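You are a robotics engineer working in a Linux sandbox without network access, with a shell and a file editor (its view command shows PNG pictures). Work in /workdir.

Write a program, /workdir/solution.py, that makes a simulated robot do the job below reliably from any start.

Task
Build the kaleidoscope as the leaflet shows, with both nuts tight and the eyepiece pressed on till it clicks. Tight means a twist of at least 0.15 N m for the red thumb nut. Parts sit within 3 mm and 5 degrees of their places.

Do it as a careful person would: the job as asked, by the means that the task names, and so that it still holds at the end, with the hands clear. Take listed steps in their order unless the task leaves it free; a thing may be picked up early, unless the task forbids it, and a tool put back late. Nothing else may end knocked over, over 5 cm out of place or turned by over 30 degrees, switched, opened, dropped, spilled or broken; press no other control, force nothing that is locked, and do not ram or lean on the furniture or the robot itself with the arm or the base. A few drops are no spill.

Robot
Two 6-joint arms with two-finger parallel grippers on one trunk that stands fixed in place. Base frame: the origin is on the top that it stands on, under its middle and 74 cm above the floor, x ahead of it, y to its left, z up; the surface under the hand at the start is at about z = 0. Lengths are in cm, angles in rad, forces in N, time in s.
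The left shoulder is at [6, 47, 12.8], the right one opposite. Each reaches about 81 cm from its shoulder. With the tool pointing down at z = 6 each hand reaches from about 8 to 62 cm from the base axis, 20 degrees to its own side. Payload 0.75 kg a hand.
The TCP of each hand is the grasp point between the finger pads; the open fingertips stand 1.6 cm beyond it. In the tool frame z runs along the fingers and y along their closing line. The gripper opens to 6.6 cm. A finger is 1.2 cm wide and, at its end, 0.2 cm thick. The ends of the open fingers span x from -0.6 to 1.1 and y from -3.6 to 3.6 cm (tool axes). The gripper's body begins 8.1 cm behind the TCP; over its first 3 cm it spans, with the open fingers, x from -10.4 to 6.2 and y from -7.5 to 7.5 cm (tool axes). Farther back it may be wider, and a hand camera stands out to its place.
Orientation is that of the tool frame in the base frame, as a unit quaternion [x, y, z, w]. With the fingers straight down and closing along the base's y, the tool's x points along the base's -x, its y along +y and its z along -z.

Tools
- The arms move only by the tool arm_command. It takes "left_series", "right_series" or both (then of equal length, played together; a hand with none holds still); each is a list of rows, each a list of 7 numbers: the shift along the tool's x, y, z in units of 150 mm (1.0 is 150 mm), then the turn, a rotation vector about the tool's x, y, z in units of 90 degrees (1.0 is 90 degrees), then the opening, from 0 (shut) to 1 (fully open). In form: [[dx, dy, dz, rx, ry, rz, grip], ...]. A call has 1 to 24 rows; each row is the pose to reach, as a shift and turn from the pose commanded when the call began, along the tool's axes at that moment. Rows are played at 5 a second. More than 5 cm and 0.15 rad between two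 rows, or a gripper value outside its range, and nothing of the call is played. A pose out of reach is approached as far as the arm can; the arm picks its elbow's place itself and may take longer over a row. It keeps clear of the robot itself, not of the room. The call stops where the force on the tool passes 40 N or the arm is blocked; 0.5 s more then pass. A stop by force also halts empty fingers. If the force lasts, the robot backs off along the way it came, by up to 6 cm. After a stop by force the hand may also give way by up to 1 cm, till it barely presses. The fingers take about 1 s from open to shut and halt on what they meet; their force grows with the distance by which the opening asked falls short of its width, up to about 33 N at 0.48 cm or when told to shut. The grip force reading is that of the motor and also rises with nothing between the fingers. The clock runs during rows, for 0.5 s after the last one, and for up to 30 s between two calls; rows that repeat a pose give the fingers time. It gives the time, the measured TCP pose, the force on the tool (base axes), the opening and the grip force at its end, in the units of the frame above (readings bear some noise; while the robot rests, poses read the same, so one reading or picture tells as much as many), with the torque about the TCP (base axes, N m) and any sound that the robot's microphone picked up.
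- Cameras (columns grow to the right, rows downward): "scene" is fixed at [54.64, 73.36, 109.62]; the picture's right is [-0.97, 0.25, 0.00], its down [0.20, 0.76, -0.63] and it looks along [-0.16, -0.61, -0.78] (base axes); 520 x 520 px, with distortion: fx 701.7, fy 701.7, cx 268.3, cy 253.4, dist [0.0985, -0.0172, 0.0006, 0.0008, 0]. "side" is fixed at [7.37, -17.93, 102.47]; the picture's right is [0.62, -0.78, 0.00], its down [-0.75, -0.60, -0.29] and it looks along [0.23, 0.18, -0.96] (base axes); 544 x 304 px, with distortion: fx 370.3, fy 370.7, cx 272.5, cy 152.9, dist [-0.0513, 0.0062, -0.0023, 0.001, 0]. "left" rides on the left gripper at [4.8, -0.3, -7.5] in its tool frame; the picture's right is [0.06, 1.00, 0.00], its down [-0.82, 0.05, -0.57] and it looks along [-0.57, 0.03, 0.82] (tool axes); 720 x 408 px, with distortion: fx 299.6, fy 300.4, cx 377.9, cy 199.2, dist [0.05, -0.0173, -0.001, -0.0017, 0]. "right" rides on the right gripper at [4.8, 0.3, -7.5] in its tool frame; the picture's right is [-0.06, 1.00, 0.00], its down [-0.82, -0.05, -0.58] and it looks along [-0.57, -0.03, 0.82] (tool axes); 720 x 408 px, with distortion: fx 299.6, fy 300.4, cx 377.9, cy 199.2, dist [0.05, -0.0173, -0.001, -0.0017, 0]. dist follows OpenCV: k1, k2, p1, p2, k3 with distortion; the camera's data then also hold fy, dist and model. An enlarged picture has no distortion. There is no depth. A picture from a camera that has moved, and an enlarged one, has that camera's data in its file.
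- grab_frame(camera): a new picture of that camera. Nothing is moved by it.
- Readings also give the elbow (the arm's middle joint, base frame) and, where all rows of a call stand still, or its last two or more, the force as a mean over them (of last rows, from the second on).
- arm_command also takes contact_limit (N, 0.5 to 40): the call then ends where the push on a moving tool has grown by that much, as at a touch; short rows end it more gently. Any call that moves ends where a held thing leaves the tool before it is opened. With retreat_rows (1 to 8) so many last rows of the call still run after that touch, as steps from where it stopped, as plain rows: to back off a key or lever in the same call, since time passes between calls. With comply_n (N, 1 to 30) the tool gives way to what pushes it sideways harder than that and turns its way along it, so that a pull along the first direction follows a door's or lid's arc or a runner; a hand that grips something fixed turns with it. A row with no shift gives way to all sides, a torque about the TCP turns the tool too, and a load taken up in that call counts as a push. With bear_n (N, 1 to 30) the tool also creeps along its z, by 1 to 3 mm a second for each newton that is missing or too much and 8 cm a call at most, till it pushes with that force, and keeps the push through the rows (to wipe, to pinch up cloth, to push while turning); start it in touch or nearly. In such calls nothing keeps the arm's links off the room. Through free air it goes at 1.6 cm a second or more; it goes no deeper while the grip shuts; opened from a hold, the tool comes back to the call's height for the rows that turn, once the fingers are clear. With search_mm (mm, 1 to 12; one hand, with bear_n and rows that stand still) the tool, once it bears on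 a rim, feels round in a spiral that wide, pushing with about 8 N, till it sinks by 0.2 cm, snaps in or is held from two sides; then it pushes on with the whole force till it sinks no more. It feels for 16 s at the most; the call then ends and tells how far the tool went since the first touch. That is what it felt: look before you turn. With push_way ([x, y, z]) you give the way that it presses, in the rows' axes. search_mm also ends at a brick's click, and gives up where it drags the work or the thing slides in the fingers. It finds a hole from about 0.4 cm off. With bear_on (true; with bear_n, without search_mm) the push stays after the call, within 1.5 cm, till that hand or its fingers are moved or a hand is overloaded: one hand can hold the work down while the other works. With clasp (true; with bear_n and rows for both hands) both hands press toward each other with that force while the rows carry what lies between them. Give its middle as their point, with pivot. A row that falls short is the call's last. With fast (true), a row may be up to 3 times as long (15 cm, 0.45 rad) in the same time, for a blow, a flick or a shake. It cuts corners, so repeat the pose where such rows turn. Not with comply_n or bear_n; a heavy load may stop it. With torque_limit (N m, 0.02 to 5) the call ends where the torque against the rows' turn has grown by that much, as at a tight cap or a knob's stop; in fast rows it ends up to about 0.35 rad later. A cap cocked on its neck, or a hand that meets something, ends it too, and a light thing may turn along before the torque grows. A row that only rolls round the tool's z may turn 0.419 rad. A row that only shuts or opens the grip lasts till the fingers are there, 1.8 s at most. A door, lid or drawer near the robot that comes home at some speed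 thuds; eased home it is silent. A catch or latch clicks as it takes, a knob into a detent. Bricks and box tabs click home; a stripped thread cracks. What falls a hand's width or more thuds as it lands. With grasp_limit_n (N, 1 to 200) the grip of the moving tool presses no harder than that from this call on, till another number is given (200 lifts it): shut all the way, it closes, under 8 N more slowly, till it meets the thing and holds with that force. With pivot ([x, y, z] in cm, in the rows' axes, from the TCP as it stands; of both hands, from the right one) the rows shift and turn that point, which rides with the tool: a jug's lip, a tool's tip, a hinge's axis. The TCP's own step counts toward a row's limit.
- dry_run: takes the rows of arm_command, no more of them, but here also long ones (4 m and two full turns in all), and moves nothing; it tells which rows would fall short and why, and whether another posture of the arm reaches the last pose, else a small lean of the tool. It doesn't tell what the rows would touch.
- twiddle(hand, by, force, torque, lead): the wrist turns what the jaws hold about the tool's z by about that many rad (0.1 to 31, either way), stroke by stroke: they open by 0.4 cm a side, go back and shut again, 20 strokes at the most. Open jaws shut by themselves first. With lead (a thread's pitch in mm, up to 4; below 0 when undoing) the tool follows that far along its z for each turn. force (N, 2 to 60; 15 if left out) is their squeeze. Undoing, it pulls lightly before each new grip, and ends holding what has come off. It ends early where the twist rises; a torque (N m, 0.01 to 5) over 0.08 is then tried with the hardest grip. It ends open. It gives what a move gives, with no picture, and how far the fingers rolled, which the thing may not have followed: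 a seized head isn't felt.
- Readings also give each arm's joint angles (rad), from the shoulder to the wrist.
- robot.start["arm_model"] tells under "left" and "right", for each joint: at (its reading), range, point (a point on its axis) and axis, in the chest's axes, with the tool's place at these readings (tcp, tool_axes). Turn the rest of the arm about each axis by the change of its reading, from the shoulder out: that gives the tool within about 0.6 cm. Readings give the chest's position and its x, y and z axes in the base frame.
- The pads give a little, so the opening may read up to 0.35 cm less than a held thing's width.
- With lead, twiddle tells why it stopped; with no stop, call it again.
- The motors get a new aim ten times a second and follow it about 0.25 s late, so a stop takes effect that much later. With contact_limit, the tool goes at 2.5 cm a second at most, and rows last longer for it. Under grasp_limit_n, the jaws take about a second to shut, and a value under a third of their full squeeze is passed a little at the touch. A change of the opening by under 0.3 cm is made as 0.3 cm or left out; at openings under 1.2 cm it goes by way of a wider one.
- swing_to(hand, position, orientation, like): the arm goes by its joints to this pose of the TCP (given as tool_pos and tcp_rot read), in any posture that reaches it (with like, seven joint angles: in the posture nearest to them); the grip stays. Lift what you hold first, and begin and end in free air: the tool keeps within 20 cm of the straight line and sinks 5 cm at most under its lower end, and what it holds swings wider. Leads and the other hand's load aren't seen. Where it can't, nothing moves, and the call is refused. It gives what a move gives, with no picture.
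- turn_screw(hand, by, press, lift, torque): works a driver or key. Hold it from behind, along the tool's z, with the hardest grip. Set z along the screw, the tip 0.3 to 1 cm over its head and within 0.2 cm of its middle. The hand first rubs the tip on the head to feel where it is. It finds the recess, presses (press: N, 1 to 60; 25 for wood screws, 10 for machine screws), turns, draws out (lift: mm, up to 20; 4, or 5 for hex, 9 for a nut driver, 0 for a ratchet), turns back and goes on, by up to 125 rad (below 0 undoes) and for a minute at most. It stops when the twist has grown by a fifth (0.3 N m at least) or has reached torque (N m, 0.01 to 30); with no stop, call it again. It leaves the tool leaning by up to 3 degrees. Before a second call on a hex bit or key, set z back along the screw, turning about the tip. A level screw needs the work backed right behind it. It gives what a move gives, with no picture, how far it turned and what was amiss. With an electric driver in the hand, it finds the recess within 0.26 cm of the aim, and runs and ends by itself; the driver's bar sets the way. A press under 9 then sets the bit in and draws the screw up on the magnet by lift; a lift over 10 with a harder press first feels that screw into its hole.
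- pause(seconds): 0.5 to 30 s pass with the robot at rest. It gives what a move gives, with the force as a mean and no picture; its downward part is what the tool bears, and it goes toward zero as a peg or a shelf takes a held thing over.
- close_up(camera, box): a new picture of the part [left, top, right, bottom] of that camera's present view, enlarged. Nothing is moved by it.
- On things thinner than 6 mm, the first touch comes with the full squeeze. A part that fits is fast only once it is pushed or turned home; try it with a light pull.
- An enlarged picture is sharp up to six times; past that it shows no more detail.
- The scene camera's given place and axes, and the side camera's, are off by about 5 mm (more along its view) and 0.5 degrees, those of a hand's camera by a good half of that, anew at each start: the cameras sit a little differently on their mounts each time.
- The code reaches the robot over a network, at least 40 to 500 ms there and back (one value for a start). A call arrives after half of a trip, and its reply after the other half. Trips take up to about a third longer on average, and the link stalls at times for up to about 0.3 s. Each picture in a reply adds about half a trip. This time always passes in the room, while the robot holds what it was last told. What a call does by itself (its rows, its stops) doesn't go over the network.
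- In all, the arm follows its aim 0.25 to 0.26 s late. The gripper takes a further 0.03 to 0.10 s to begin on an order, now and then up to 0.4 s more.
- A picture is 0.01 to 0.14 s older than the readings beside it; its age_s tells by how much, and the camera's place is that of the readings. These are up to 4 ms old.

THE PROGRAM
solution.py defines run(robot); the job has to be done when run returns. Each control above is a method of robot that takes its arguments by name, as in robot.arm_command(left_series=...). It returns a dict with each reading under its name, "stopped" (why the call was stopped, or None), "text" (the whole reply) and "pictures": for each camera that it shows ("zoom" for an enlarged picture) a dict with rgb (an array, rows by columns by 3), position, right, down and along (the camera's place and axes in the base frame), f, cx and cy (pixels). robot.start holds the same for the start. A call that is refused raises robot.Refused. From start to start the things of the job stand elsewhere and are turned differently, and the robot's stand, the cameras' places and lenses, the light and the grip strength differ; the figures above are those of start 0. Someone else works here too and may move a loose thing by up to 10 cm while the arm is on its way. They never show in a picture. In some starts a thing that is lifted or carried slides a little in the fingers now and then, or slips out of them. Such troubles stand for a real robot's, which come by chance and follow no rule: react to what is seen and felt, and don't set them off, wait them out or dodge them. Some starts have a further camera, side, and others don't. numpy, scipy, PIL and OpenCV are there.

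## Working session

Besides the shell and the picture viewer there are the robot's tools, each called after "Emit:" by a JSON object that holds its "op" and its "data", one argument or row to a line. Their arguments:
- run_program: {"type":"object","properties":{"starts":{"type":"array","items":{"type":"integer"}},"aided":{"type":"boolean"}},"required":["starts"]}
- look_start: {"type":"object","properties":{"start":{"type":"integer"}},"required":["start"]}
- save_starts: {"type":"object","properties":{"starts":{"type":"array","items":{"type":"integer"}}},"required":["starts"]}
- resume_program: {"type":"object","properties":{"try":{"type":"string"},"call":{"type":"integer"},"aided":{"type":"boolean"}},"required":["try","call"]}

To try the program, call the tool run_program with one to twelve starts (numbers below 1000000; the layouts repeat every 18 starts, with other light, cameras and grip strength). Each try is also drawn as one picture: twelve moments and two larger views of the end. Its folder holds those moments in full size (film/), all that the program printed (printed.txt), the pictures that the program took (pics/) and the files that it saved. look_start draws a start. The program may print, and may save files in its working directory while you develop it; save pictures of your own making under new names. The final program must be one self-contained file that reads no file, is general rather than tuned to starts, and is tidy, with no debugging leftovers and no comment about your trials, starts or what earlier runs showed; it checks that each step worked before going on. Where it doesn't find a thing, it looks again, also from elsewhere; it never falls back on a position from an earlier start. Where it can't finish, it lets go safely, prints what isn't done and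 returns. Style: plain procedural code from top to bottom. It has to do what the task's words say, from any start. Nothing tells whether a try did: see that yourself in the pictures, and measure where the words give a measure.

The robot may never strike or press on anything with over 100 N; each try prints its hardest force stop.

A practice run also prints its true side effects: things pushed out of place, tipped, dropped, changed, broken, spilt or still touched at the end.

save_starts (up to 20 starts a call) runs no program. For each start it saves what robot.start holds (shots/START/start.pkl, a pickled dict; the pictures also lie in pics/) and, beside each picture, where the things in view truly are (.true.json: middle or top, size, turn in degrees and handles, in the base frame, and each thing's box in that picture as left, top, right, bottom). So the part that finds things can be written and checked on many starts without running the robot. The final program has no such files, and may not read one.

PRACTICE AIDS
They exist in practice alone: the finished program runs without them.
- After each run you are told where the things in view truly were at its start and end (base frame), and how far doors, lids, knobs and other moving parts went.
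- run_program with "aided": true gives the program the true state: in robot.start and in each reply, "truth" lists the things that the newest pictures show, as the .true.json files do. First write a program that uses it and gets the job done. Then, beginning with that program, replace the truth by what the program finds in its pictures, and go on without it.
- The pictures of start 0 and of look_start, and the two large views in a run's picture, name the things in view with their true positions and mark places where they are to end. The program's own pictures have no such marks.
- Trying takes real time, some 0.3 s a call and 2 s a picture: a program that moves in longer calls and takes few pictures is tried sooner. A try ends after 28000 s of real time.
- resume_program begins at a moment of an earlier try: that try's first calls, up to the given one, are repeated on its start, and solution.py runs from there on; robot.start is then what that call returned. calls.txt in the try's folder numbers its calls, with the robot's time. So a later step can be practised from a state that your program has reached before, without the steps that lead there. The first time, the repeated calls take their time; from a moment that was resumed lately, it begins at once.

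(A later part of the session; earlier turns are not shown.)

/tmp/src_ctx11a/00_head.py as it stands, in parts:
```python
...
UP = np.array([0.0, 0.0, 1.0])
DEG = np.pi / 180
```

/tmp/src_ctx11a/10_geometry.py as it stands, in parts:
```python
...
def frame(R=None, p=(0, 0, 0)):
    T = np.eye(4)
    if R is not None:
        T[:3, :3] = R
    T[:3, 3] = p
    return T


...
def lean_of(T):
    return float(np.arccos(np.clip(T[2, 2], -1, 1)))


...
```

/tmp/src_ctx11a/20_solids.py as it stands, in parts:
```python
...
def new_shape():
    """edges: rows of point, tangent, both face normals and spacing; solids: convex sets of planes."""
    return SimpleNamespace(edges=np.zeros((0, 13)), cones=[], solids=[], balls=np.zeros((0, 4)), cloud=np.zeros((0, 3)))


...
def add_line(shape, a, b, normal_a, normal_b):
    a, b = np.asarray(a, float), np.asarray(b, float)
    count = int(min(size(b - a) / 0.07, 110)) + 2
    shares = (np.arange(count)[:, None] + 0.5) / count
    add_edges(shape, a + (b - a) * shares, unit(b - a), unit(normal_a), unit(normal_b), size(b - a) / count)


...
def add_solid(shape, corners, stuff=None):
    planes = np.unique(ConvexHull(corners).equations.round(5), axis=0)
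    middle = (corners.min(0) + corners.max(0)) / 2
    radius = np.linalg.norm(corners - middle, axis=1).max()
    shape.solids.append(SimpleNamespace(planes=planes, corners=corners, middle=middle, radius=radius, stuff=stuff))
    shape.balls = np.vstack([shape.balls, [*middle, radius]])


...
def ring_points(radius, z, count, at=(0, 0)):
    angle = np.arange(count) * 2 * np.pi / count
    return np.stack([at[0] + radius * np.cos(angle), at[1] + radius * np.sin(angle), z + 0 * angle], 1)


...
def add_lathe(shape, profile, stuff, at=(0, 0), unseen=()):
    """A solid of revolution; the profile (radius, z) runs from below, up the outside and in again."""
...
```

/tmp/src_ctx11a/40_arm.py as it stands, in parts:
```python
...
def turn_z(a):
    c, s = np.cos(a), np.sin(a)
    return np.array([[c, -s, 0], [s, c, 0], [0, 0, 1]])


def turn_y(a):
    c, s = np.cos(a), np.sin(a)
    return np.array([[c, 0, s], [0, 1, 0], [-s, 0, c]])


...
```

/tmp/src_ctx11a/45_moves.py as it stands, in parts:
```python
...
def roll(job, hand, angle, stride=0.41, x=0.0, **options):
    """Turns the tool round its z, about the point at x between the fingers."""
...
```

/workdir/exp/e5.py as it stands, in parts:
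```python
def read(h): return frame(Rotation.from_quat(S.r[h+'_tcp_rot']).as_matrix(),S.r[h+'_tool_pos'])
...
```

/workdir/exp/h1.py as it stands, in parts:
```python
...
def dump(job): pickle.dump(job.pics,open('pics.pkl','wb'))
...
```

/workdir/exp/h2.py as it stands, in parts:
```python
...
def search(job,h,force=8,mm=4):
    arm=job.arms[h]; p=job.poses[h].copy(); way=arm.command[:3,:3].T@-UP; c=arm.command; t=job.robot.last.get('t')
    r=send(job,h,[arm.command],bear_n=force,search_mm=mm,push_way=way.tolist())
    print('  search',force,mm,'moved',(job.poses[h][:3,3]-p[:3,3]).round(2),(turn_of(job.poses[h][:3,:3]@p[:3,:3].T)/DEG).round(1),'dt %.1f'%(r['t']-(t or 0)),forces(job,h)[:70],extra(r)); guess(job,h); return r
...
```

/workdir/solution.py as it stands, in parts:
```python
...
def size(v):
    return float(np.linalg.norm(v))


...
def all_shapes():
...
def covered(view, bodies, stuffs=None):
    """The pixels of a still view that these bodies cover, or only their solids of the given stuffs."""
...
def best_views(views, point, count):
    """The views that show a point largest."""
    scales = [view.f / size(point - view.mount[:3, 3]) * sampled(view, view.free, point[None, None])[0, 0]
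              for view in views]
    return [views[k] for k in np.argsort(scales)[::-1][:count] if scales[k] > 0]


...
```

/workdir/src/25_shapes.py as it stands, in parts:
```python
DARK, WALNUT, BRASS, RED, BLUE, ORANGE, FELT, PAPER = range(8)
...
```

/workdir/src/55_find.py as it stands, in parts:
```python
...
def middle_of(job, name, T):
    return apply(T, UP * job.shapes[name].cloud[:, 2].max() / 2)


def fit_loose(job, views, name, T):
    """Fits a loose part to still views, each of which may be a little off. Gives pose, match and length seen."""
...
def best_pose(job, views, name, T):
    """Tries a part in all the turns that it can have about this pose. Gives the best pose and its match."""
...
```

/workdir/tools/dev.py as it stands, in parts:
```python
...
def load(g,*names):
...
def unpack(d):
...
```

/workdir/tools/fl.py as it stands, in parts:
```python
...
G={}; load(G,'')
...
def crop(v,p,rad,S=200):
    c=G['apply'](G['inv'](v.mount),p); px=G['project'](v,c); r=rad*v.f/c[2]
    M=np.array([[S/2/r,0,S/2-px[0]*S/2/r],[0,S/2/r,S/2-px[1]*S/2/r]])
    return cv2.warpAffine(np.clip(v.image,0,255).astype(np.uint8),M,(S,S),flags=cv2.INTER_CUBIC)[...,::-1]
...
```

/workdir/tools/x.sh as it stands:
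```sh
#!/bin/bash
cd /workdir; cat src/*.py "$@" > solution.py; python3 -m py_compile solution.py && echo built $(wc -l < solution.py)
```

Emit:
{"op": "run_program", "data": {
  "starts": [200,201,202,203,204,205,206,207],
  "aided": true
}}

```text
start 200: the program ran to its end; ended at 2214 s after 1132 calls; force stops 0; side effects: none; picture: runs/040_start200/film.png
truly, at the start (base frame, cm): kaleidoscope foot middle [35.8, -3.7, 6.8], turned -91.0 degrees; round mirror middle [21.3, 14.3, 1.5], turned -12.0 degrees; black spacer middle [29.7, 16.2, 1.9], turned 111.0 degrees; blue glass wheel middle [42.2, 14.6, 2.0], turned -164.0 degrees; orange glass wheel middle [26.2, -30.3, 2.0], turned -104.0 degrees; wooden arm middle [46.6, -16.9, 1.7], turned -91.0 degrees; brass tube middle [37.6, -24.8, 6.4], turned 108.0 degrees; mirror prism middle [47.4, 4.1, 6.9], turned -91.0 degrees; red thumb nut middle [29.1, 10.2, 1.9], turned -127.0 degrees; red thumb nut middle [19.8, 9.0, 1.2], turned 88.0 degrees; black eyepiece middle [23.0, 22.8, 2.2], turned 98.0 degrees; kaleidoscope board middle [47.3, -3.9, 1.6], turned -91.0 degrees; blue glass block middle [35.8, 32.7, 1.1], turned -100.0 degrees; blue glass block middle [27.5, 32.8, 1.1], turned 75.0 degrees; kaleidoscope leaflet middle [62.0, -4.1, 14.3], turned -91.0 degrees; white glass block middle [44.8, 33.3, 1.1], turned -105.0 degrees
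truly, at the end (base frame, cm): kaleidoscope foot middle [35.9, -3.0, 6.8], turned -91.0 degrees; round mirror middle [35.9, -3.2, 3.9], turned 170.0 degrees; blue glass wheel middle [36.0, 0.9, 6.4], turned 57.0 degrees; orange glass wheel middle [36.0, 1.0, 8.4], turned 63.0 degrees; wooden arm middle [44.6, -14.6, 2.9], turned -93.0 degrees; brass tube middle [37.6, -24.8, 6.4], turned 108.0 degrees; mirror prism middle [47.4, 4.1, 6.9], turned -91.0 degrees; red thumb nut middle [36.0, 1.0, 10.4], turned -161.0 degrees; red thumb nut middle [19.8, 9.0, 1.2], turned 88.0 degrees; black eyepiece middle [23.0, 22.8, 2.2], turned 98.0 degrees; blue glass block middle [27.5, 32.8, 1.1], turned 75.0 degrees; blue glass block middle [35.8, 32.7, 1.1], turned -100.0 degrees; white glass block middle [44.8, 33.3, 1.1], turned -105.0 degrees; blue glass block middle [35.6, 43.5, 1.1], turned -30.0 degrees; green glass block middle [27.2, 44.3, 1.1], turned -15.0 degrees; blue glass block middle [44.0, 43.2, 1.1], turned -80.0 degrees
Not done: arm, post nut, tube, prism, eyepiece.

start 201: the program ran to its end; ended at 1964 s after 1131 calls; force stops 0; side effects: none; picture: runs/040_start201/film.png
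truly, at the start (base frame, cm): kaleidoscope foot middle [36.0, -9.6, 6.8], turned -90.0 degrees; round mirror middle [23.6, 19.4, 2.0], turned -46.0 degrees; black spacer middle [25.2, 13.8, 1.9], turned -113.0 degrees; blue glass wheel middle [38.6, 9.4, 2.0], turned -90.0 degrees; orange glass wheel middle [29.9, -28.6, 2.0], turned -90.0 degrees; wooden arm middle [47.1, -18.3, 1.7], turned 92.0 degrees; brass tube middle [36.2, -39.4, 6.4], turned 27.0 degrees; mirror prism middle [47.5, -1.7, 6.9], turned -90.0 degrees; red thumb nut middle [27.1, 8.0, 1.9], turned -136.0 degrees; red thumb nut middle [44.5, -34.2, 1.9], turned -148.0 degrees; black eyepiece middle [31.6, 19.1, 2.2], turned 170.0 degrees; kaleidoscope board middle [47.5, -9.7, 1.6], turned -90.0 degrees; blue glass block middle [35.8, 27.7, 1.1], turned -100.0 degrees; blue glass block middle [27.5, 27.8, 1.1], turned 75.0 degrees; kaleidoscope leaflet middle [62.2, -9.8, 14.3], turned -90.0 degrees; white glass block middle [44.8, 28.3, 1.1], turned -105.0 degrees
truly, at the end (base frame, cm): kaleidoscope foot middle [35.7, -10.3, 6.8], turned -89.0 degrees; round mirror middle [35.7, -10.5, 3.9], turned 104.0 degrees; blue glass wheel middle [35.6, -6.3, 6.4], turned -105.0 degrees; orange glass wheel middle [35.6, -6.3, 8.4], turned -75.0 degrees; wooden arm middle [35.8, -13.5, 10.9], turned -90.0 degrees; brass tube middle [35.8, -10.5, 13.8], turned 121.0 degrees; mirror prism middle [35.8, -10.5, 14.6], turned -92.0 degrees; red thumb nut middle [35.7, -6.3, 10.4], turned -151.0 degrees; red thumb nut middle [35.8, -17.1, 12.5], turned 47.0 degrees; black eyepiece middle [35.8, -10.5, 20.4], turned 55.0 degrees; blue glass block middle [27.5, 27.8, 1.1], turned 75.0 degrees; blue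 glass block middle [35.8, 27.7, 1.1], turned -100.0 degrees; white glass block middle [44.8, 28.3, 1.1], turned -105.0 degrees; blue glass block middle [35.6, 38.5, 1.1], turned -30.0 degrees; green glass block middle [27.2, 39.3, 1.1], turned -15.0 degrees; blue glass block middle [43.9, 38.2, 1.1], turned -80.0 degrees
The kaleidoscope is built.

start 202: the program ran to its end; ended at 1435 s after 848 calls; force stops 0; side effects: none; picture: runs/040_start202/film.png
truly, at the start (base frame, cm): kaleidoscope foot middle [36.0, 1.0, 6.8], turned -90.0 degrees; round mirror middle [27.5, 16.0, 2.0], turned -90.0 degrees; black spacer middle [24.8, 28.7, 1.9], turned 86.0 degrees; blue glass wheel middle [38.5, 20.0, 2.0], turned -90.0 degrees; orange glass wheel middle [29.8, -25.7, 2.0], turned 147.0 degrees; wooden arm middle [47.0, -12.0, 1.7], turned -90.0 degrees; brass tube middle [46.9, -2.4, 6.4], turned 84.0 degrees; mirror prism middle [47.5, 9.0, 6.9], turned -90.0 degrees; red thumb nut middle [20.4, -0.8, 1.2], turned -67.0 degrees; red thumb nut middle [21.0, 16.0, 1.2], turned 76.0 degrees; black eyepiece middle [56.4, 29.8, 2.2], turned 81.0 degrees; kaleidoscope board middle [47.5, 1.0, 1.6], turned -90.0 degrees; kaleidoscope leaflet middle [62.2, 1.0, 14.3], turned -90.0 degrees; blue glass block middle [27.5, 37.8, 1.1], turned 75.0 degrees; blue glass block middle [35.8, 37.7, 1.1], turned -100.0 degrees; white glass block middle [44.8, 38.3, 1.1], turned -105.0 degrees
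truly, at the end (base frame, cm): kaleidoscope foot middle [36.2, 1.4, 6.8], turned -93.0 degrees; round mirror middle [36.3, 1.2, 3.9], turned -125.0 degrees; blue glass wheel middle [36.5, 5.4, 6.4], turned -70.0 degrees; orange glass wheel middle [36.4, 5.4, 8.4], turned -163.0 degrees; wooden arm middle [36.1, -1.8, 10.9], turned -93.0 degrees; brass tube middle [36.2, 1.1, 13.8], turned 98.0 degrees; mirror prism middle [36.3, 1.1, 14.6], turned -119.0 degrees; red thumb nut middle [35.9, -5.4, 12.5], turned 50.0 degrees; red thumb nut middle [36.4, 5.4, 10.4], turned -16.0 degrees; black eyepiece middle [36.2, 1.1, 20.4], turned 74.0 degrees; blue glass block middle [27.5, 37.8, 1.1], turned 75.0 degrees; blue glass block middle [35.8, 37.7, 1.1], turned -100.0 degrees; white glass block middle [44.8, 38.3, 1.1], turned -105.0 degrees; blue glass block middle [35.6, 48.5, 1.1], turned -30.0 degrees; green glass block middle [27.2, 49.3, 1.1], turned -15.0 degrees; blue glass block middle [43.9, 48.2, 1.1], turned -80.0 degrees
The kaleidoscope is built.

start 203: the program ran to its end; ended at 1872 s after 1000 calls; force stops 0; side effects: none; picture: runs/040_start203/film.png
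truly, at the start (base frame, cm): kaleidoscope foot middle [31.0, 1.0, 6.8], turned -90.0 degrees; round mirror middle [27.8, 29.4, 2.0], turned 91.0 degrees; black spacer middle [16.4, 11.9, 0.9], turned 131.0 degrees; blue glass wheel middle [39.1, 25.3, 2.0], turned 176.0 degrees; orange glass wheel middle [18.4, -20.3, 2.0], turned -153.0 degrees; wooden arm middle [42.0, -12.0, 1.7], turned -90.0 degrees; brass tube middle [32.2, -40.9, 2.0], turned 167.0 degrees; mirror prism middle [42.5, 9.0, 6.9], turned -90.0 degrees; red thumb nut middle [40.9, 1.4, 1.9], turned -166.0 degrees; red thumb nut middle [17.8, 4.2, 1.9], turned 168.0 degrees; black eyepiece middle [21.9, 22.3, 2.2], turned 168.0 degrees; kaleidoscope board middle [42.5, 1.0, 1.6], turned -90.0 degrees; kaleidoscope leaflet middle [57.2, 1.0, 14.3], turned -90.0 degrees; blue glass block middle [30.8, 37.7, 1.1], turned -100.0 degrees; white glass block middle [39.8, 38.3, 1.1], turned -105.0 degrees; blue glass block middle [22.5, 37.8, 1.1], turned 75.0 degrees
truly, at the end (base frame, cm): kaleidoscope foot middle [30.5, 1.4, 6.8], turned -89.0 degrees; round mirror middle [30.5, 1.1, 3.9], turned -6.0 degrees; blue glass wheel middle [30.5, 5.4, 6.4], turned 136.0 degrees; orange glass wheel middle [30.5, 5.4, 8.4], turned 71.0 degrees; wooden arm middle [30.5, -1.9, 10.9], turned -90.0 degrees; brass tube middle [30.5, 1.1, 13.8], turned 105.0 degrees; mirror prism middle [30.4, 1.1, 14.6], turned -101.0 degrees; red thumb nut middle [30.5, 5.4, 10.4], turned 118.0 degrees; red thumb nut middle [30.6, -5.4, 12.5], turned 155.0 degrees; black eyepiece middle [30.5, 1.1, 20.4], turned 168.0 degrees; blue glass block middle [22.5, 37.8, 1.1], turned 75.0 degrees; blue glass block middle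 [30.8, 37.7, 1.1], turned -100.0 degrees; white glass block middle [39.8, 38.3, 1.1], turned -105.0 degrees; green glass block middle [22.2, 49.3, 1.1], turned -15.0 degrees; blue glass block middle [30.6, 48.5, 1.1], turned -30.0 degrees; kaleidoscope board middle [42.5, 1.0, 1.6], turned -90.0 degrees
The kaleidoscope is built.

start 204: the program ran to its end; ended at 2316 s after 1326 calls; force stops 0; side effects: none; picture: runs/040_start204/film.png
truly, at the start (base frame, cm): kaleidoscope foot middle [29.7, -4.0, 6.8], turned -90.0 degrees; round mirror middle [35.6, 24.7, 2.0], turned -42.0 degrees; black spacer middle [18.4, 16.4, 1.9], turned 169.0 degrees; blue glass wheel middle [32.2, 15.0, 2.0], turned -90.0 degrees; orange glass wheel middle [21.1, -25.9, 2.0], turned 161.0 degrees; wooden arm middle [40.7, -17.0, 1.7], turned -90.0 degrees; brass tube middle [45.7, -33.5, 6.4], turned 77.0 degrees; mirror prism middle [41.2, 4.0, 6.9], turned -90.0 degrees; red thumb nut middle [32.3, -29.0, 1.9], turned 2.0 degrees; red thumb nut middle [32.7, -17.3, 1.9], turned -54.0 degrees; black eyepiece middle [47.2, 22.6, 2.2], turned -145.0 degrees; kaleidoscope board middle [41.2, -4.0, 1.6], turned -90.0 degrees; kaleidoscope leaflet middle [55.9, -4.0, 14.3], turned -90.0 degrees; blue glass block middle [30.8, 32.7, 1.1], turned -100.0 degrees; white glass block middle [39.8, 33.3, 1.1], turned -105.0 degrees; blue glass block middle [22.5, 32.8, 1.1], turned 75.0 degrees
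truly, at the end (base frame, cm): kaleidoscope foot middle [28.8, -4.6, 6.8], turned -92.0 degrees; round mirror middle [28.7, -4.8, 3.9], turned -103.0 degrees; blue glass wheel middle [28.9, -0.6, 6.4], turned -106.0 degrees; orange glass wheel middle [28.8, -0.6, 8.4], turned -168.0 degrees; wooden arm middle [28.7, -7.7, 10.9], turned -92.0 degrees; brass tube middle [28.9, -4.7, 13.8], turned 121.0 degrees; mirror prism middle [41.4, -0.6, 3.1], turned -76.0 degrees; red thumb nut middle [28.6, -11.4, 12.5], turned 2.0 degrees; red thumb nut middle [28.9, -0.6, 10.4], turned -73.0 degrees; black eyepiece middle [47.2, 22.6, 2.2], turned -145.0 degrees; blue glass block middle [22.5, 32.8, 1.1], turned 75.0 degrees; blue glass block middle [30.8, 32.7, 1.1], turned -100.0 degrees; white glass block middle [39.8, 33.3, 1.1], turned -105.0 degrees; green glass block middle [22.2, 44.3, 1.1], turned -15.0 degrees; blue glass block middle [30.6, 43.5, 1.1], turned -30.0 degrees; blue glass block middle [39.0, 43.2, 1.1], turned -80.0 degrees
Not done: prism, eyepiece.

start 205: the program ran to its end; ended at 1688 s after 879 calls; force stops 0; side effects: none; picture: runs/040_start205/film.png
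truly, at the start (base frame, cm): kaleidoscope foot middle [29.9, -5.6, 6.8], turned 116.0 degrees; round mirror middle [48.8, 8.8, 2.0], turned 86.0 degrees; black spacer middle [46.8, 20.7, 1.9], turned -2.0 degrees; blue glass wheel middle [36.9, 13.4, 2.0], turned -5.0 degrees; orange glass wheel middle [31.4, -30.4, 2.0], turned 4.0 degrees; wooden arm middle [46.7, -17.0, 1.7], turned -90.0 degrees; brass tube middle [50.5, -46.3, 2.0], turned 1.0 degrees; mirror prism middle [47.3, 4.0, 6.9], turned -90.0 degrees; red thumb nut middle [37.3, 24.1, 1.9], turned -86.0 degrees; red thumb nut middle [25.3, 10.7, 1.9], turned 116.0 degrees; black eyepiece middle [27.2, 24.9, 2.2], turned 92.0 degrees; kaleidoscope board middle [47.2, -4.0, 1.6], turned -90.0 degrees; blue glass block middle [35.8, 32.7, 1.1], turned -100.0 degrees; blue glass block middle [27.5, 32.8, 1.1], turned 75.0 degrees; kaleidoscope leaflet middle [61.9, -4.1, 14.3], turned -90.0 degrees; white glass block middle [44.8, 33.3, 1.1], turned -105.0 degrees
truly, at the end (base frame, cm): kaleidoscope foot middle [29.6, -5.6, 6.8], turned 112.0 degrees; round mirror middle [29.5, -5.4, 3.9], turned -108.0 degrees; blue glass wheel middle [31.1, -9.3, 6.4], turned -70.0 degrees; orange glass wheel middle [31.2, -9.3, 8.4], turned 17.0 degrees; wooden arm middle [28.4, -2.6, 10.9], turned 112.0 degrees; brass tube middle [29.6, -5.4, 13.8], turned 173.0 degrees; mirror prism middle [29.6, -5.4, 14.6], turned -75.0 degrees; red thumb nut middle [31.1, -9.3, 10.4], turned 0.0 degrees; red thumb nut middle [27.0, 0.7, 12.5], turned 79.0 degrees; black eyepiece middle [29.6, -5.4, 20.4], turned -158.0 degrees; blue glass block middle [27.5, 32.8, 1.1], turned 75.0 degrees; blue glass block middle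 [35.8, 32.7, 1.1], turned -100.0 degrees; green glass block middle [27.2, 44.3, 1.1], turned -15.0 degrees; white glass block middle [44.8, 33.3, 1.1], turned -105.0 degrees; blue glass block middle [35.6, 43.5, 1.1], turned -30.0 degrees; blue glass block middle [43.9, 43.2, 1.1], turned -80.0 degrees
The kaleidoscope is built.

start 206: the program ran to its end; ended at 1274 s after 630 calls; force stops 0; side effects: none; picture: runs/040_start206/film.png
truly, at the start (base frame, cm): kaleidoscope foot middle [36.0, -9.0, 6.8], turned -90.0 degrees; round mirror middle [27.5, -23.3, 2.0], turned 71.0 degrees; black spacer middle [30.2, 21.9, 0.9], turned -85.0 degrees; blue glass wheel middle [38.5, 10.0, 2.0], turned -90.0 degrees; orange glass wheel middle [30.5, -38.7, 2.0], turned 12.0 degrees; wooden arm middle [47.0, -22.0, 1.7], turned -90.0 degrees; brass tube middle [44.5, -51.0, 2.0], turned -165.0 degrees; mirror prism middle [47.5, -1.0, 6.9], turned -90.0 degrees; red thumb nut middle [40.4, 20.8, 1.9], turned 23.0 degrees; red thumb nut middle [38.6, -25.5, 1.9], turned 8.0 degrees; black eyepiece middle [48.0, 16.5, 2.2], turned -90.0 degrees; blue glass block middle [35.8, 27.7, 1.1], turned -100.0 degrees; blue glass block middle [27.5, 27.8, 1.1], turned 75.0 degrees; white glass block middle [44.8, 28.3, 1.1], turned -105.0 degrees; kaleidoscope board middle [47.5, -9.0, 1.6], turned -90.0 degrees; blue glass block middle [35.6, 38.5, 1.1], turned -30.0 degrees
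truly, at the end (base frame, cm): kaleidoscope foot middle [36.0, -9.0, 6.8], turned -90.0 degrees; round mirror middle [36.0, -9.1, 3.9], turned -60.0 degrees; blue glass wheel middle [36.0, -5.0, 6.4], turned -106.0 degrees; orange glass wheel middle [37.3, -21.2, 6.2], turned 29.0 degrees; wooden arm middle [47.0, -22.0, 1.7], turned -90.0 degrees; brass tube middle [44.5, -51.0, 2.0], turned -165.0 degrees; mirror prism middle [47.5, -1.0, 6.9], turned -90.0 degrees; red thumb nut middle [40.4, 20.8, 1.9], turned 23.0 degrees; red thumb nut middle [38.6, -25.5, 1.9], turned 8.0 degrees; black eyepiece middle [48.0, 16.5, 2.2], turned -90.0 degrees; blue glass block middle [27.5, 27.8, 1.1], turned 75.0 degrees; blue glass block middle [35.8, 27.7, 1.1], turned -100.0 degrees; white glass block middle [44.8, 28.3, 1.1], turned -105.0 degrees; blue glass block middle [35.6, 38.5, 1.1], turned -30.0 degrees; green glass block middle [27.2, 39.3, 1.1], turned -15.0 degrees; blue glass block middle [43.9, 38.2, 1.1], turned -80.0 degrees
Not done: orange wheel, axle nut, arm, post nut, tube, prism, eyepiece.

start 207: the program ran to its end; ended at 1814 s after 1009 calls; force stops 0; side effects: none; picture: runs/040_start207/film.png
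truly, at the start (base frame, cm): kaleidoscope foot middle [31.0, 1.0, 6.8], turned -90.0 degrees; round mirror middle [19.0, 11.7, 2.0], turned -163.0 degrees; black spacer middle [15.3, 27.9, 0.9], turned 90.0 degrees; blue glass wheel middle [34.5, 19.5, 2.0], turned -172.0 degrees; orange glass wheel middle [23.4, -26.9, 2.0], turned -77.0 degrees; wooden arm middle [42.0, -12.0, 1.7], turned -90.0 degrees; brass tube middle [35.0, -21.3, 6.4], turned -59.0 degrees; mirror prism middle [42.5, 9.0, 6.9], turned -90.0 degrees; red thumb nut middle [16.0, 1.7, 1.2], turned 91.0 degrees; red thumb nut middle [16.3, -3.3, 1.2], turned -112.0 degrees; black eyepiece middle [41.1, 30.1, 2.2], turned -147.0 degrees; kaleidoscope board middle [42.5, 1.0, 1.6], turned -90.0 degrees; kaleidoscope leaflet middle [57.2, 1.0, 14.3], turned -90.0 degrees; blue glass block middle [30.8, 37.7, 1.1], turned -100.0 degrees; white glass block middle [39.8, 38.3, 1.1], turned -105.0 degrees; blue glass block middle [22.5, 37.8, 1.1], turned 75.0 degrees
truly, at the end (base frame, cm): kaleidoscope foot middle [30.6, 0.9, 6.8], turned -91.0 degrees; round mirror middle [30.6, 0.7, 3.9], turned -147.0 degrees; blue glass wheel middle [30.7, 4.8, 6.4], turned 168.0 degrees; orange glass wheel middle [30.7, 4.8, 8.4], turned -58.0 degrees; wooden arm middle [30.5, -2.3, 10.9], turned -92.0 degrees; brass tube middle [30.6, 0.7, 13.8], turned -38.0 degrees; mirror prism middle [30.6, 0.7, 14.6], turned -58.0 degrees; red thumb nut middle [30.7, 4.9, 10.4], turned -151.0 degrees; red thumb nut middle [30.4, -5.9, 12.5], turned 31.0 degrees; black eyepiece middle [30.6, 0.7, 20.4], turned -179.0 degrees; blue glass block middle [22.5, 37.8, 1.1], turned 75.0 degrees; blue glass block middle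 [30.8, 37.7, 1.1], turned -100.0 degrees; white glass block middle [39.8, 38.3, 1.1], turned -105.0 degrees; green glass block middle [22.2, 49.3, 1.1], turned -15.0 degrees; blue glass block middle [30.6, 48.5, 1.1], turned -30.0 degrees; blue glass block middle [38.9, 48.2, 1.1], turned -80.0 degrees
The kaleidoscope is built.
```

```bash
cd /workdir && tools/x.sh; for s in 200 201 202 203 204 205 206 207; do echo "== $s"; grep -h "DROP" runs/040_start$s/log.txt | sed 's/  */ /g;s/#[0-9]* //' | paste - - | sed 's/DROPPED [a-z ]* truth//' | cut -c1-130; done; for s in 200 204 206; do echo "=== $s"; tac runs/040_start$s/log.txt | awk '/DROP /{exit} {print}' | tac | grep "best_pose\|plan_move\|LOSE\|pick_up\|search_for\|UNSEEN\|   !" | sed 's/  */ /g;s/#[0-9]* //' | cut -c1-140 | head -16; done
```

```text
built 2019
== 200
 380 DROP spacer 2/21 [31.17 13.67 5.86]	 385  ([31.4, 14.0, 1.9], 115.0, 0, [1.0, 2.8]) grips False
1031 DROP arm 3/10 [ 44.17 -14.58 8.73]	1035  ([44.6, -14.6, 2.9], -93.0, 31, [1.0, 4.9]) grips False
== 201
 345 DROP spacer 23/26 [35.88 -5.65 14.87]	 349  ([32.7, 6.1, 1.9], 46.0, 90, [0.8, 3.0]) grips False
 919 DROP post nut 4/16 [ 42.08 -28.79 9.58]	 922  ([43.2, -30.2, 2.2], -156.0, 90, [0.6, 3.8]) grips False
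1156 DROP tube 21/24 [ 35.86 -10.61 17.44]	1160  ([34.0, -11.3, 16.0], 57.0, 24, [9.8, 22.2]) grips False
1735 DROP eyepiece 23/27 [ 35.69 -11.41 27.1 ]	1739  ([48.7, -10.7, 2.2], -40.0, 180, [1.0, 3.3]) grips False
== 202
 432 DROP blue wheel 9/11 [37.31 8.1 11.81]	 437  ([37.1, 13.2, 3.8], -90.0, 19, [1.0, 6.7]) grips False
 552 DROP orange wheel 5/22 [ 33.76 -18.86 10.41]	 556  ([33.9, -18.2, 2.0], -174.0, 0, [1.0, 3.0]) grips False
1152 DROP prism 8/11 [40.05 3.51 26.63]	1157  ([39.8, 15.5, 3.8], 26.0, 106, [0.3, 7.3]) grips False
1313 DROP eyepiece 1/10 [56.31 25.36 8.68]	1317  ([56.1, 25.1, 2.2], 77.0, 0, [1.0, 3.3]) grips False
== 203
 383 DROP spacer 4/16 [21.64 7.64 6.96]	 387  ([20.8, 8.3, 1.9], 119.0, 0, [1.0, 2.8]) grips False
 514 DROP mirror 9/31 [36.05 16.66 11.02]	 518  ([35.0, 17.4, 2.0], 73.0, 0, [1.0, 2.9]) grips False
 645 DROP blue wheel 3/10 [39.39 17.5 13.16]	 649  ([38.4, 18.3, 2.0], 166.0, 0, [1.0, 3.0]) grips False
1115 DROP post nut 6/10 [29.81 -3.52 15.22]	1120  ([28.9, -2.5, 12.5], 157.0, 0, [11.6, 13.4]) grips False
== 204
 341 DROP spacer 19/20 [29.56 -0.07 13.46]	 345  ([29.7, 0.0, 4.5], 139.0, 0, [3.6, 5.4]) grips False
 510 DROP orange wheel 4/20 [ 24.25 -19.87 10. ]	 514  ([24.5, -19.8, 2.0], 162.0, 0, [1.0, 3.0]) grips False
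 903 DROP post nut 11/13 [ 29.29 -11.07 17.46]	 906  ([29.1, -0.1, 10.4], -69.0, 0, [9.5, 11.2]) grips False
1261 DROP prism 6/15 [33.93 -0.26 20.66]	1264  ([41.4, -0.6, 3.1], -76.0, 83, [0.3, 5.9]) grips False
== 205
 468 DROP mirror 10/23 [31.77 6.19 29.93]	 472  ([28.0, 8.6, 2.0], 56.0, 0, [1.0, 2.9]) grips False
 674 DROP orange wheel 5/17 [ 32.69 -25.74 9.64]	 678  ([33.0, -25.5, 2.0], 10.0, 0, [1.0, 3.0]) grips False
1083 DROP post nut 4/15 [25.86 8.19 9.04]	1087  ([25.8, 8.2, 1.9], 111.0, 0, [1.0, 2.8]) grips False
1505 DROP eyepiece 14/30 [32.9 3.04 17.8 ]	1510  ([40.7, 8.6, 2.2], -83.0, 180, [1.0, 3.3]) grips False
== 206
 395 DROP spacer 29/30 [35.12 -4.64 12.73]	 399  ([25.9, -13.0, 1.9], 172.0, 90, [0.7, 3.1]) grips False
 697 DROP orange wheel 11/18 [ 38.01 -18.35 18.72]	 701  ([37.3, -21.2, 6.2], 29.0, 56, [-1.1, 13.4]) grips False
== 207
 423 DROP mirror 10/14 [29.37 2.15 7.8 ]	 427  ([30.7, 0.5, 4.8], -134.0, 90, [2.3, 7.3]) grips False
 661 DROP orange wheel 25/27 [31.43 5.25 15.09]	 664  ([31.0, 4.9, 8.4], -56.0, 0, [7.4, 9.4]) grips False
1160 DROP tube 2/26 [ 35.18 -21.25 6.96]	1164  ([34.9, -21.4, 6.4], -59.0, 0, [1.0, 11.8]) grips False
1275 DROP prism 5/24 [41.49 5.94 12.12]	1278  ([46.1, -1.0, 2.5], 2.0, 90, [0.5, 4.5]) grips False
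=== 200
1038 LOSE arm [ 44.25 -14.58 11.54] truth ([44.6, -14.6, 2.9], -93.0, 31, [1.0, 4.9])
1100 best_pose arm 0.53 [ 44.32 -14.73 2.56] lean 14
1127 best_pose arm 0.55 [ 44.33 -14.71 2.69] lean 14
1157 best_pose arm 0.86 [ 44.5 -14.78 2.95] lean 31
1157 search_for arm -> True cpu 5.8
1157 plan_move arm True -> None cpu 0.0
1157 plan_move arm -> None cpu 0.1
1157 LOSE arm [ 44.15 -14.76 2.35] truth ([44.6, -14.6, 2.9], -93.0, 31, [1.0, 4.9])
1213 best_pose arm 0.52 [ 44.32 -14.74 2.54] lean 14
1238 best_pose arm 0.54 [ 44.33 -14.74 2.44] lean 14
1279 best_pose arm 0.52 [ 44.33 -14.77 2.62] lean 14
1302 best_pose arm 0.48 [ 44.37 -14.81 3.13] lean 26
1325 best_pose arm 0.41 [ 41.96 -10.93 1.02] lean 3
1344 best_pose arm 0.29 [ 47.42 -13.13 4.42] lean 7
1366 best_pose arm 0.42 [ 44.36 -17.44 1.87] lean 13
1452 best_pose arm 0.53 [ 44.33 -14.73 2.61] lean 14
=== 204
1262 ! arm_command ['heard: thud, thud']
1267 LOSE prism [33.3 -1.35 23.63] truth ([41.4, -0.6, 3.1], -76.0, 83, [0.3, 5.9])
1320 best_pose prism 0.35 [40.88 3.98 7.35] lean 179
1337 best_pose prism 0.40 [36.13 -1.4 2.74] lean 90
1355 best_pose prism 0.35 [40.91 2.11 2. ] lean 93
1376 best_pose prism 0.38 [44.31 2.81 5.37] lean 90
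1398 best_pose prism 0.38 [40.15 -0.2 2.58] lean 96
1466 best_pose prism 0.35 [41.07 3.71 7.14] lean 174
1489 best_pose prism 0.44 [29.85 52.33 1.26] lean 90
1512 best_pose prism 0.33 [24.42 52.87 1.54] lean 98
1530 best_pose prism 0.36 [30.06 56.73 0.67] lean 82
1555 best_pose prism 0.29 [35.35 53. 1.43] lean 94
1606 best_pose prism 0.34 [40.93 4.39 7.08] lean 174
1622 best_pose prism 0.39 [36.78 2.3 2.14] lean 97
1638 best_pose prism 0.42 [36.15 -1.15 2.58] lean 90
1652 best_pose prism 0.38 [35.42 -6.38 2.29] lean 87
=== 206
 705 LOSE orange wheel [ 37.63 -18.37 21.26] truth ([37.3, -21.2, 6.2], 29.0, 56, [-1.1, 13.4])
 748 best_pose orange wheel 0.43 [ 36.32 -18.09 2.4 ] lean 3
 775 best_pose orange wheel 0.38 [ 36.71 -19.06 4.11] lean 8
 797 best_pose orange wheel 0.31 [ 39.25 -20.25 2.24] lean 2
 816 best_pose orange wheel 0.33 [ 38.35 -24.65 2.1 ] lean 13
 838 best_pose orange wheel 0.32 [ 43.48 -18.96 1.45] lean 9
 926 best_pose orange wheel 0.43 [ 36.67 -18.05 2.78] lean 10
 939 best_pose orange wheel 0.40 [ 39.79 -12.58 2.3 ] lean 16
 962 best_pose orange wheel 0.35 [ 40.53 -20.65 1.73] lean 11
 981 best_pose orange wheel 0.23 [ 43.67 -51.09 0.97] lean 14
1032 best_pose orange wheel 0.41 [ 36.76 -18.53 2.97] lean 7
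1053 best_pose orange wheel 0.37 [ 37.12 -22.35 9.32] lean 15
1075 best_pose orange wheel 0.31 [ 35.67 -18.52 8.83] lean 6
1097 best_pose orange wheel 0.33 [ 37.98 -23.38 12.48] lean 8
1121 best_pose orange wheel 0.35 [ 42.19 -22.35 2.46] lean 6
1192 best_pose orange wheel 0.39 [ 36.42 -18.27 3.17] lean 20
```

```bash
cd /workdir && cat > tools/ln.py <<'EOF'
from fl import *
from types import SimpleNamespace as NS
globals().update({k:v for k,v in G.items() if not k.startswith('__') and k not in ('crop','cases')})
S=all_shapes()
def rounds(run,name):
    """(kind, data, logged middle) of the looks after the last drop of this part"""
    L=open('/workdir/runs/%s/log.txt'%run).read().split('DROPPED '+name)[-1].split('\n'); out=[]
    for i,l in enumerate(L):
        m=re.search(r'look_round d(\d+)',l)
        if m:
            b=re.search(r'best_pose %s (\S+) \[(.*?)\]'%name,L[i+1]); out.append((int(m[1]),b and np.array(b[2].split(),float)))
    return out
def get(run,n):
    d=pickle.load(open('/workdir/runs/%s/d%03d_round.pkl'%(run,n),'rb')); d['views']=[unpack(v) for v in d['views']]
    for v in d['views']: v.free=1-cv2.dilate(covered(v,v.blockers),np.ones((9,9))).astype(np.float32)
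    return NS(shapes=S,poses=d['poses'],seats=d['seats'],rng=np.random.default_rng(0),failures=0),d['views']
CASES=[('040_start200','arm',[44.6,-14.6,2.9]),('040_start204','prism',[41.4,-0.6,3.1]),('040_start206','orange wheel',[37.3,-21.2,6.2])]
if __name__=='__main__':
    rows=[]
    for run,name,p in CASES:
        n=[n for n,m in rounds(run,name) if m is not None and size((m-p)[:2])<4][0]; job,V=get(run,n)
        ims=[crop(v,np.array(p),9,300) for v in best_views(V,np.array(p),4)]
        rows.append(np.hstack(ims+[np.zeros((300,300,3),np.uint8)]*(4-len(ims))))
    cv2.imwrite('/workdir/view/m.png',np.vstack(rows))
EOF
./py tools/ln.py && echo ok; grep -n "^HOLDERS" -A2 solution.py
```

```text
ok
246:HOLDERS = ((2.4, 1.59, 3.2, (0, 8.0)), (2.7, 1.9, 2.95, (-3.5, -24.5)))
247-
248-
```

View /workdir/view/m.png

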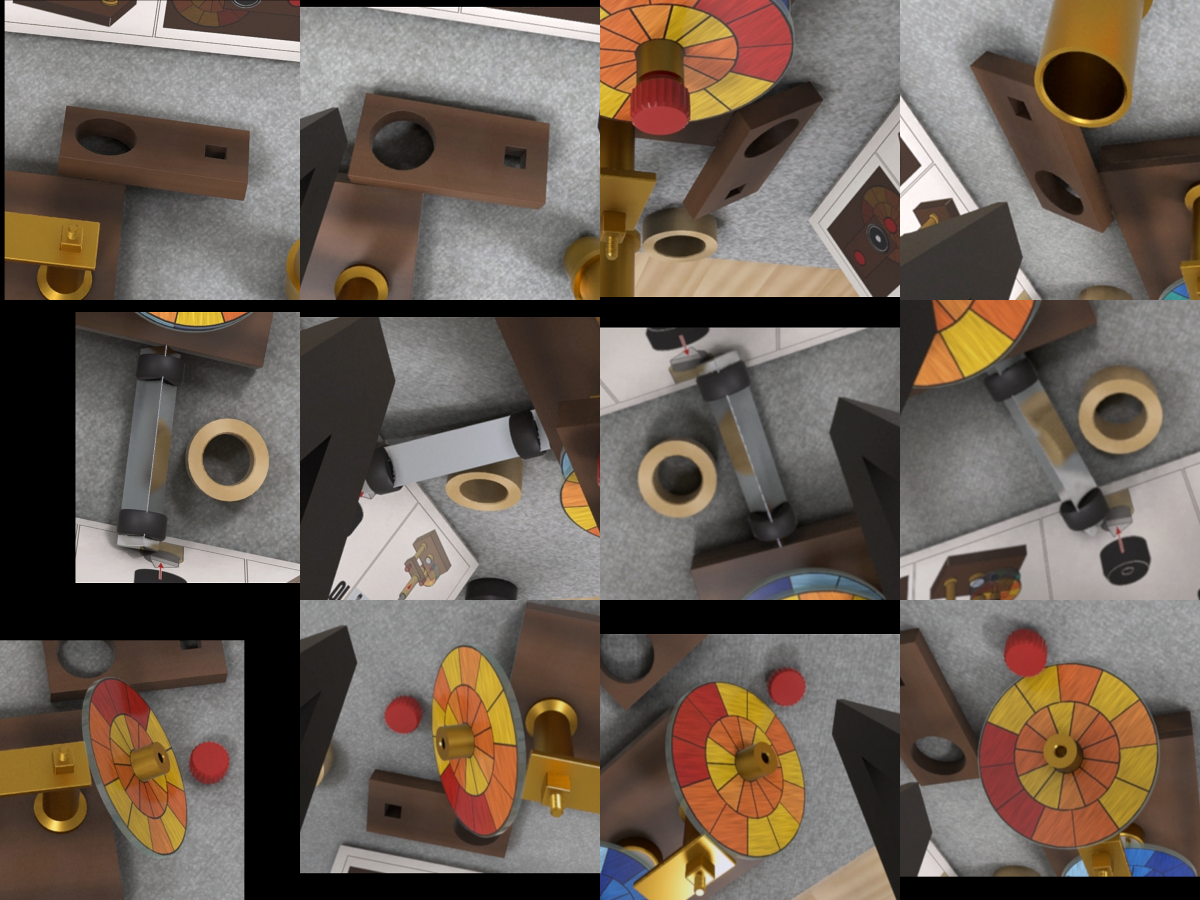

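```bash
cd /workdir && cat > tools/ln2.py <<'EOF'
from ln import *
def prism(p):
    a,b,c,d,L,r=p; shape=new_shape()
    for lo,hi in ((a,b),(c,d)): add_lathe(shape,[(0,lo),(1.43,lo),(1.43,hi),(0,hi)],DARK)
    corners=ring_points(r,0,3)
    for x,y,z in zip(corners,np.roll(corners,-1,0),np.roll(corners,-2,0)):
        add_line(shape,x+UP*b,x+UP*c,-z,-y); add_line(shape,x+UP*L,y+UP*L,UP,-z); add_line(shape,x,y,-UP,-z)
    add_solid(shape,np.vstack([corners,corners+UP*L])); shape.cloud=np.vstack([shape.cloud]+[ring_points(1.42,z,6) for z in np.linspace(0,L,15)])
    return shape
p=np.array([.53,1.88,9.9,11.25,11.78,1.42]); C=[]
for run,mid,yaw,tilt in (('040_start204',[41.4,-0.6,3.1],None,83),('040_start207',[46.1,-1.0,2.5],None,90),('040_start202',[39.8,15.5,3.8],None,106)):
    for n in [n for n,m in rounds(run,'prism') if m is not None and size((m-mid)[:2])<3][:2]:
        job,V=get(run,n); job.shapes={**S,'prism':prism(p)}; job.poses.pop('prism',None); best=[]
        for h in range(0,360,12):
            R=turn_z(h*DEG)@turn_y(tilt*DEG); T=frame(R,np.array(mid)-R@UP*5.89); best.append(fit_loose(job,V,'prism',T))
        T=max(best,key=lambda f:(f[1]-.3)*f[2])[0]; T,s=best_pose(job,V,'prism',T); C.append((job,V,T)); print(run,n,'%.2f'%s,middle_of(job,'prism',T),'lean %.0f'%(lean_of(T)/DEG),flush=True)
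pickle.dump([c[2] for c in C],open('/tmp/prismT.pkl','wb'))
def score(p):
    s=prism(p); t=[]
    for job,V,T in C: job.shapes['prism']=s; t.append(fit_loose(job,V,'prism',T)[1])
    return np.mean(t)
best=score(p); print(best)
for step in (.12,.05):
    for k in range(6):
        for sg in (1,-1):
            while True:
                q=p.copy(); q[k]+=sg*step; s=score(q)
                if s>best+1e-3: p,best=q,s
                else: break
    print(p,best,flush=True)
EOF
time timeout 570 ./py tools/ln2.py; grep -h "sight d.*prism" runs/036*/log.txt | sed 's/.*| prism/prism/;s/.*  prism/prism/' | cut -c1-70 | head -12
```

```text
040_start204 78 0.75 [41.203 -0.539  3.009] lean 97
040_start204 80 0.76 [41.194 -0.516  3.014] lean 97
040_start207 76 0.79 [46.481 -0.916  2.224] lean 90
040_start202 71 0.80 [40.091 14.721  3.558] lean 74
0.7710241816819303
[ 0.65  2.    9.9  11.25 11.78  1.42] 0.7996604926549582
[ 0.65  2.    9.9  11.2  11.83  1.42] 0.8037136600942837
prism 0.69/27 mm[0.1 1.5 0.6] deg[ 0.3 -0.2  1.1]
prism 0.67/103 mm[-0.4  1.7  0.4] deg[ 0.4 -0.1 -1.3]
prism 0.60/57 mm[-1.3 -9.7 -1.4] deg[ 2.4  4.5 -1.9]
prism 0.55/41 mm[-4.2  5.7 -0.6] deg[ 1.7 -2.7  0.6]
prism 0.71/112 mm[ 8.6  6.2 -1.4] deg[-3.7 -3.2  3.2]
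prism 0.70/106 mm[ 0.7 -0.2  0.3] deg[0.1 0.1 0. ]
prism 0.59/51 mm[ 8.4  2.8 -2.5] deg[-3.2  0.3  2. ]
prism 0.69/24 mm[-1.8 -1.6  0.6] deg[0.1 0.4 0.9]
prism 0.74/31 mm[-0.3  1.5  0. ] deg[-0.  -0.   0.7]
prism 0.71/108 mm[-0.4  1.3  0.8] deg[ 0.5 -0.2 -0.6]
prism 0.75/43 mm[ 0.8  0.5 -1.6] deg[0.1 0.2 1.4]
prism 0.76/24 mm[-2.5  1.   1. ] deg[ 0.7 -0.3  0. ]
real	0m23.426s
user	0m23.353s
sys	0m0.056s
```

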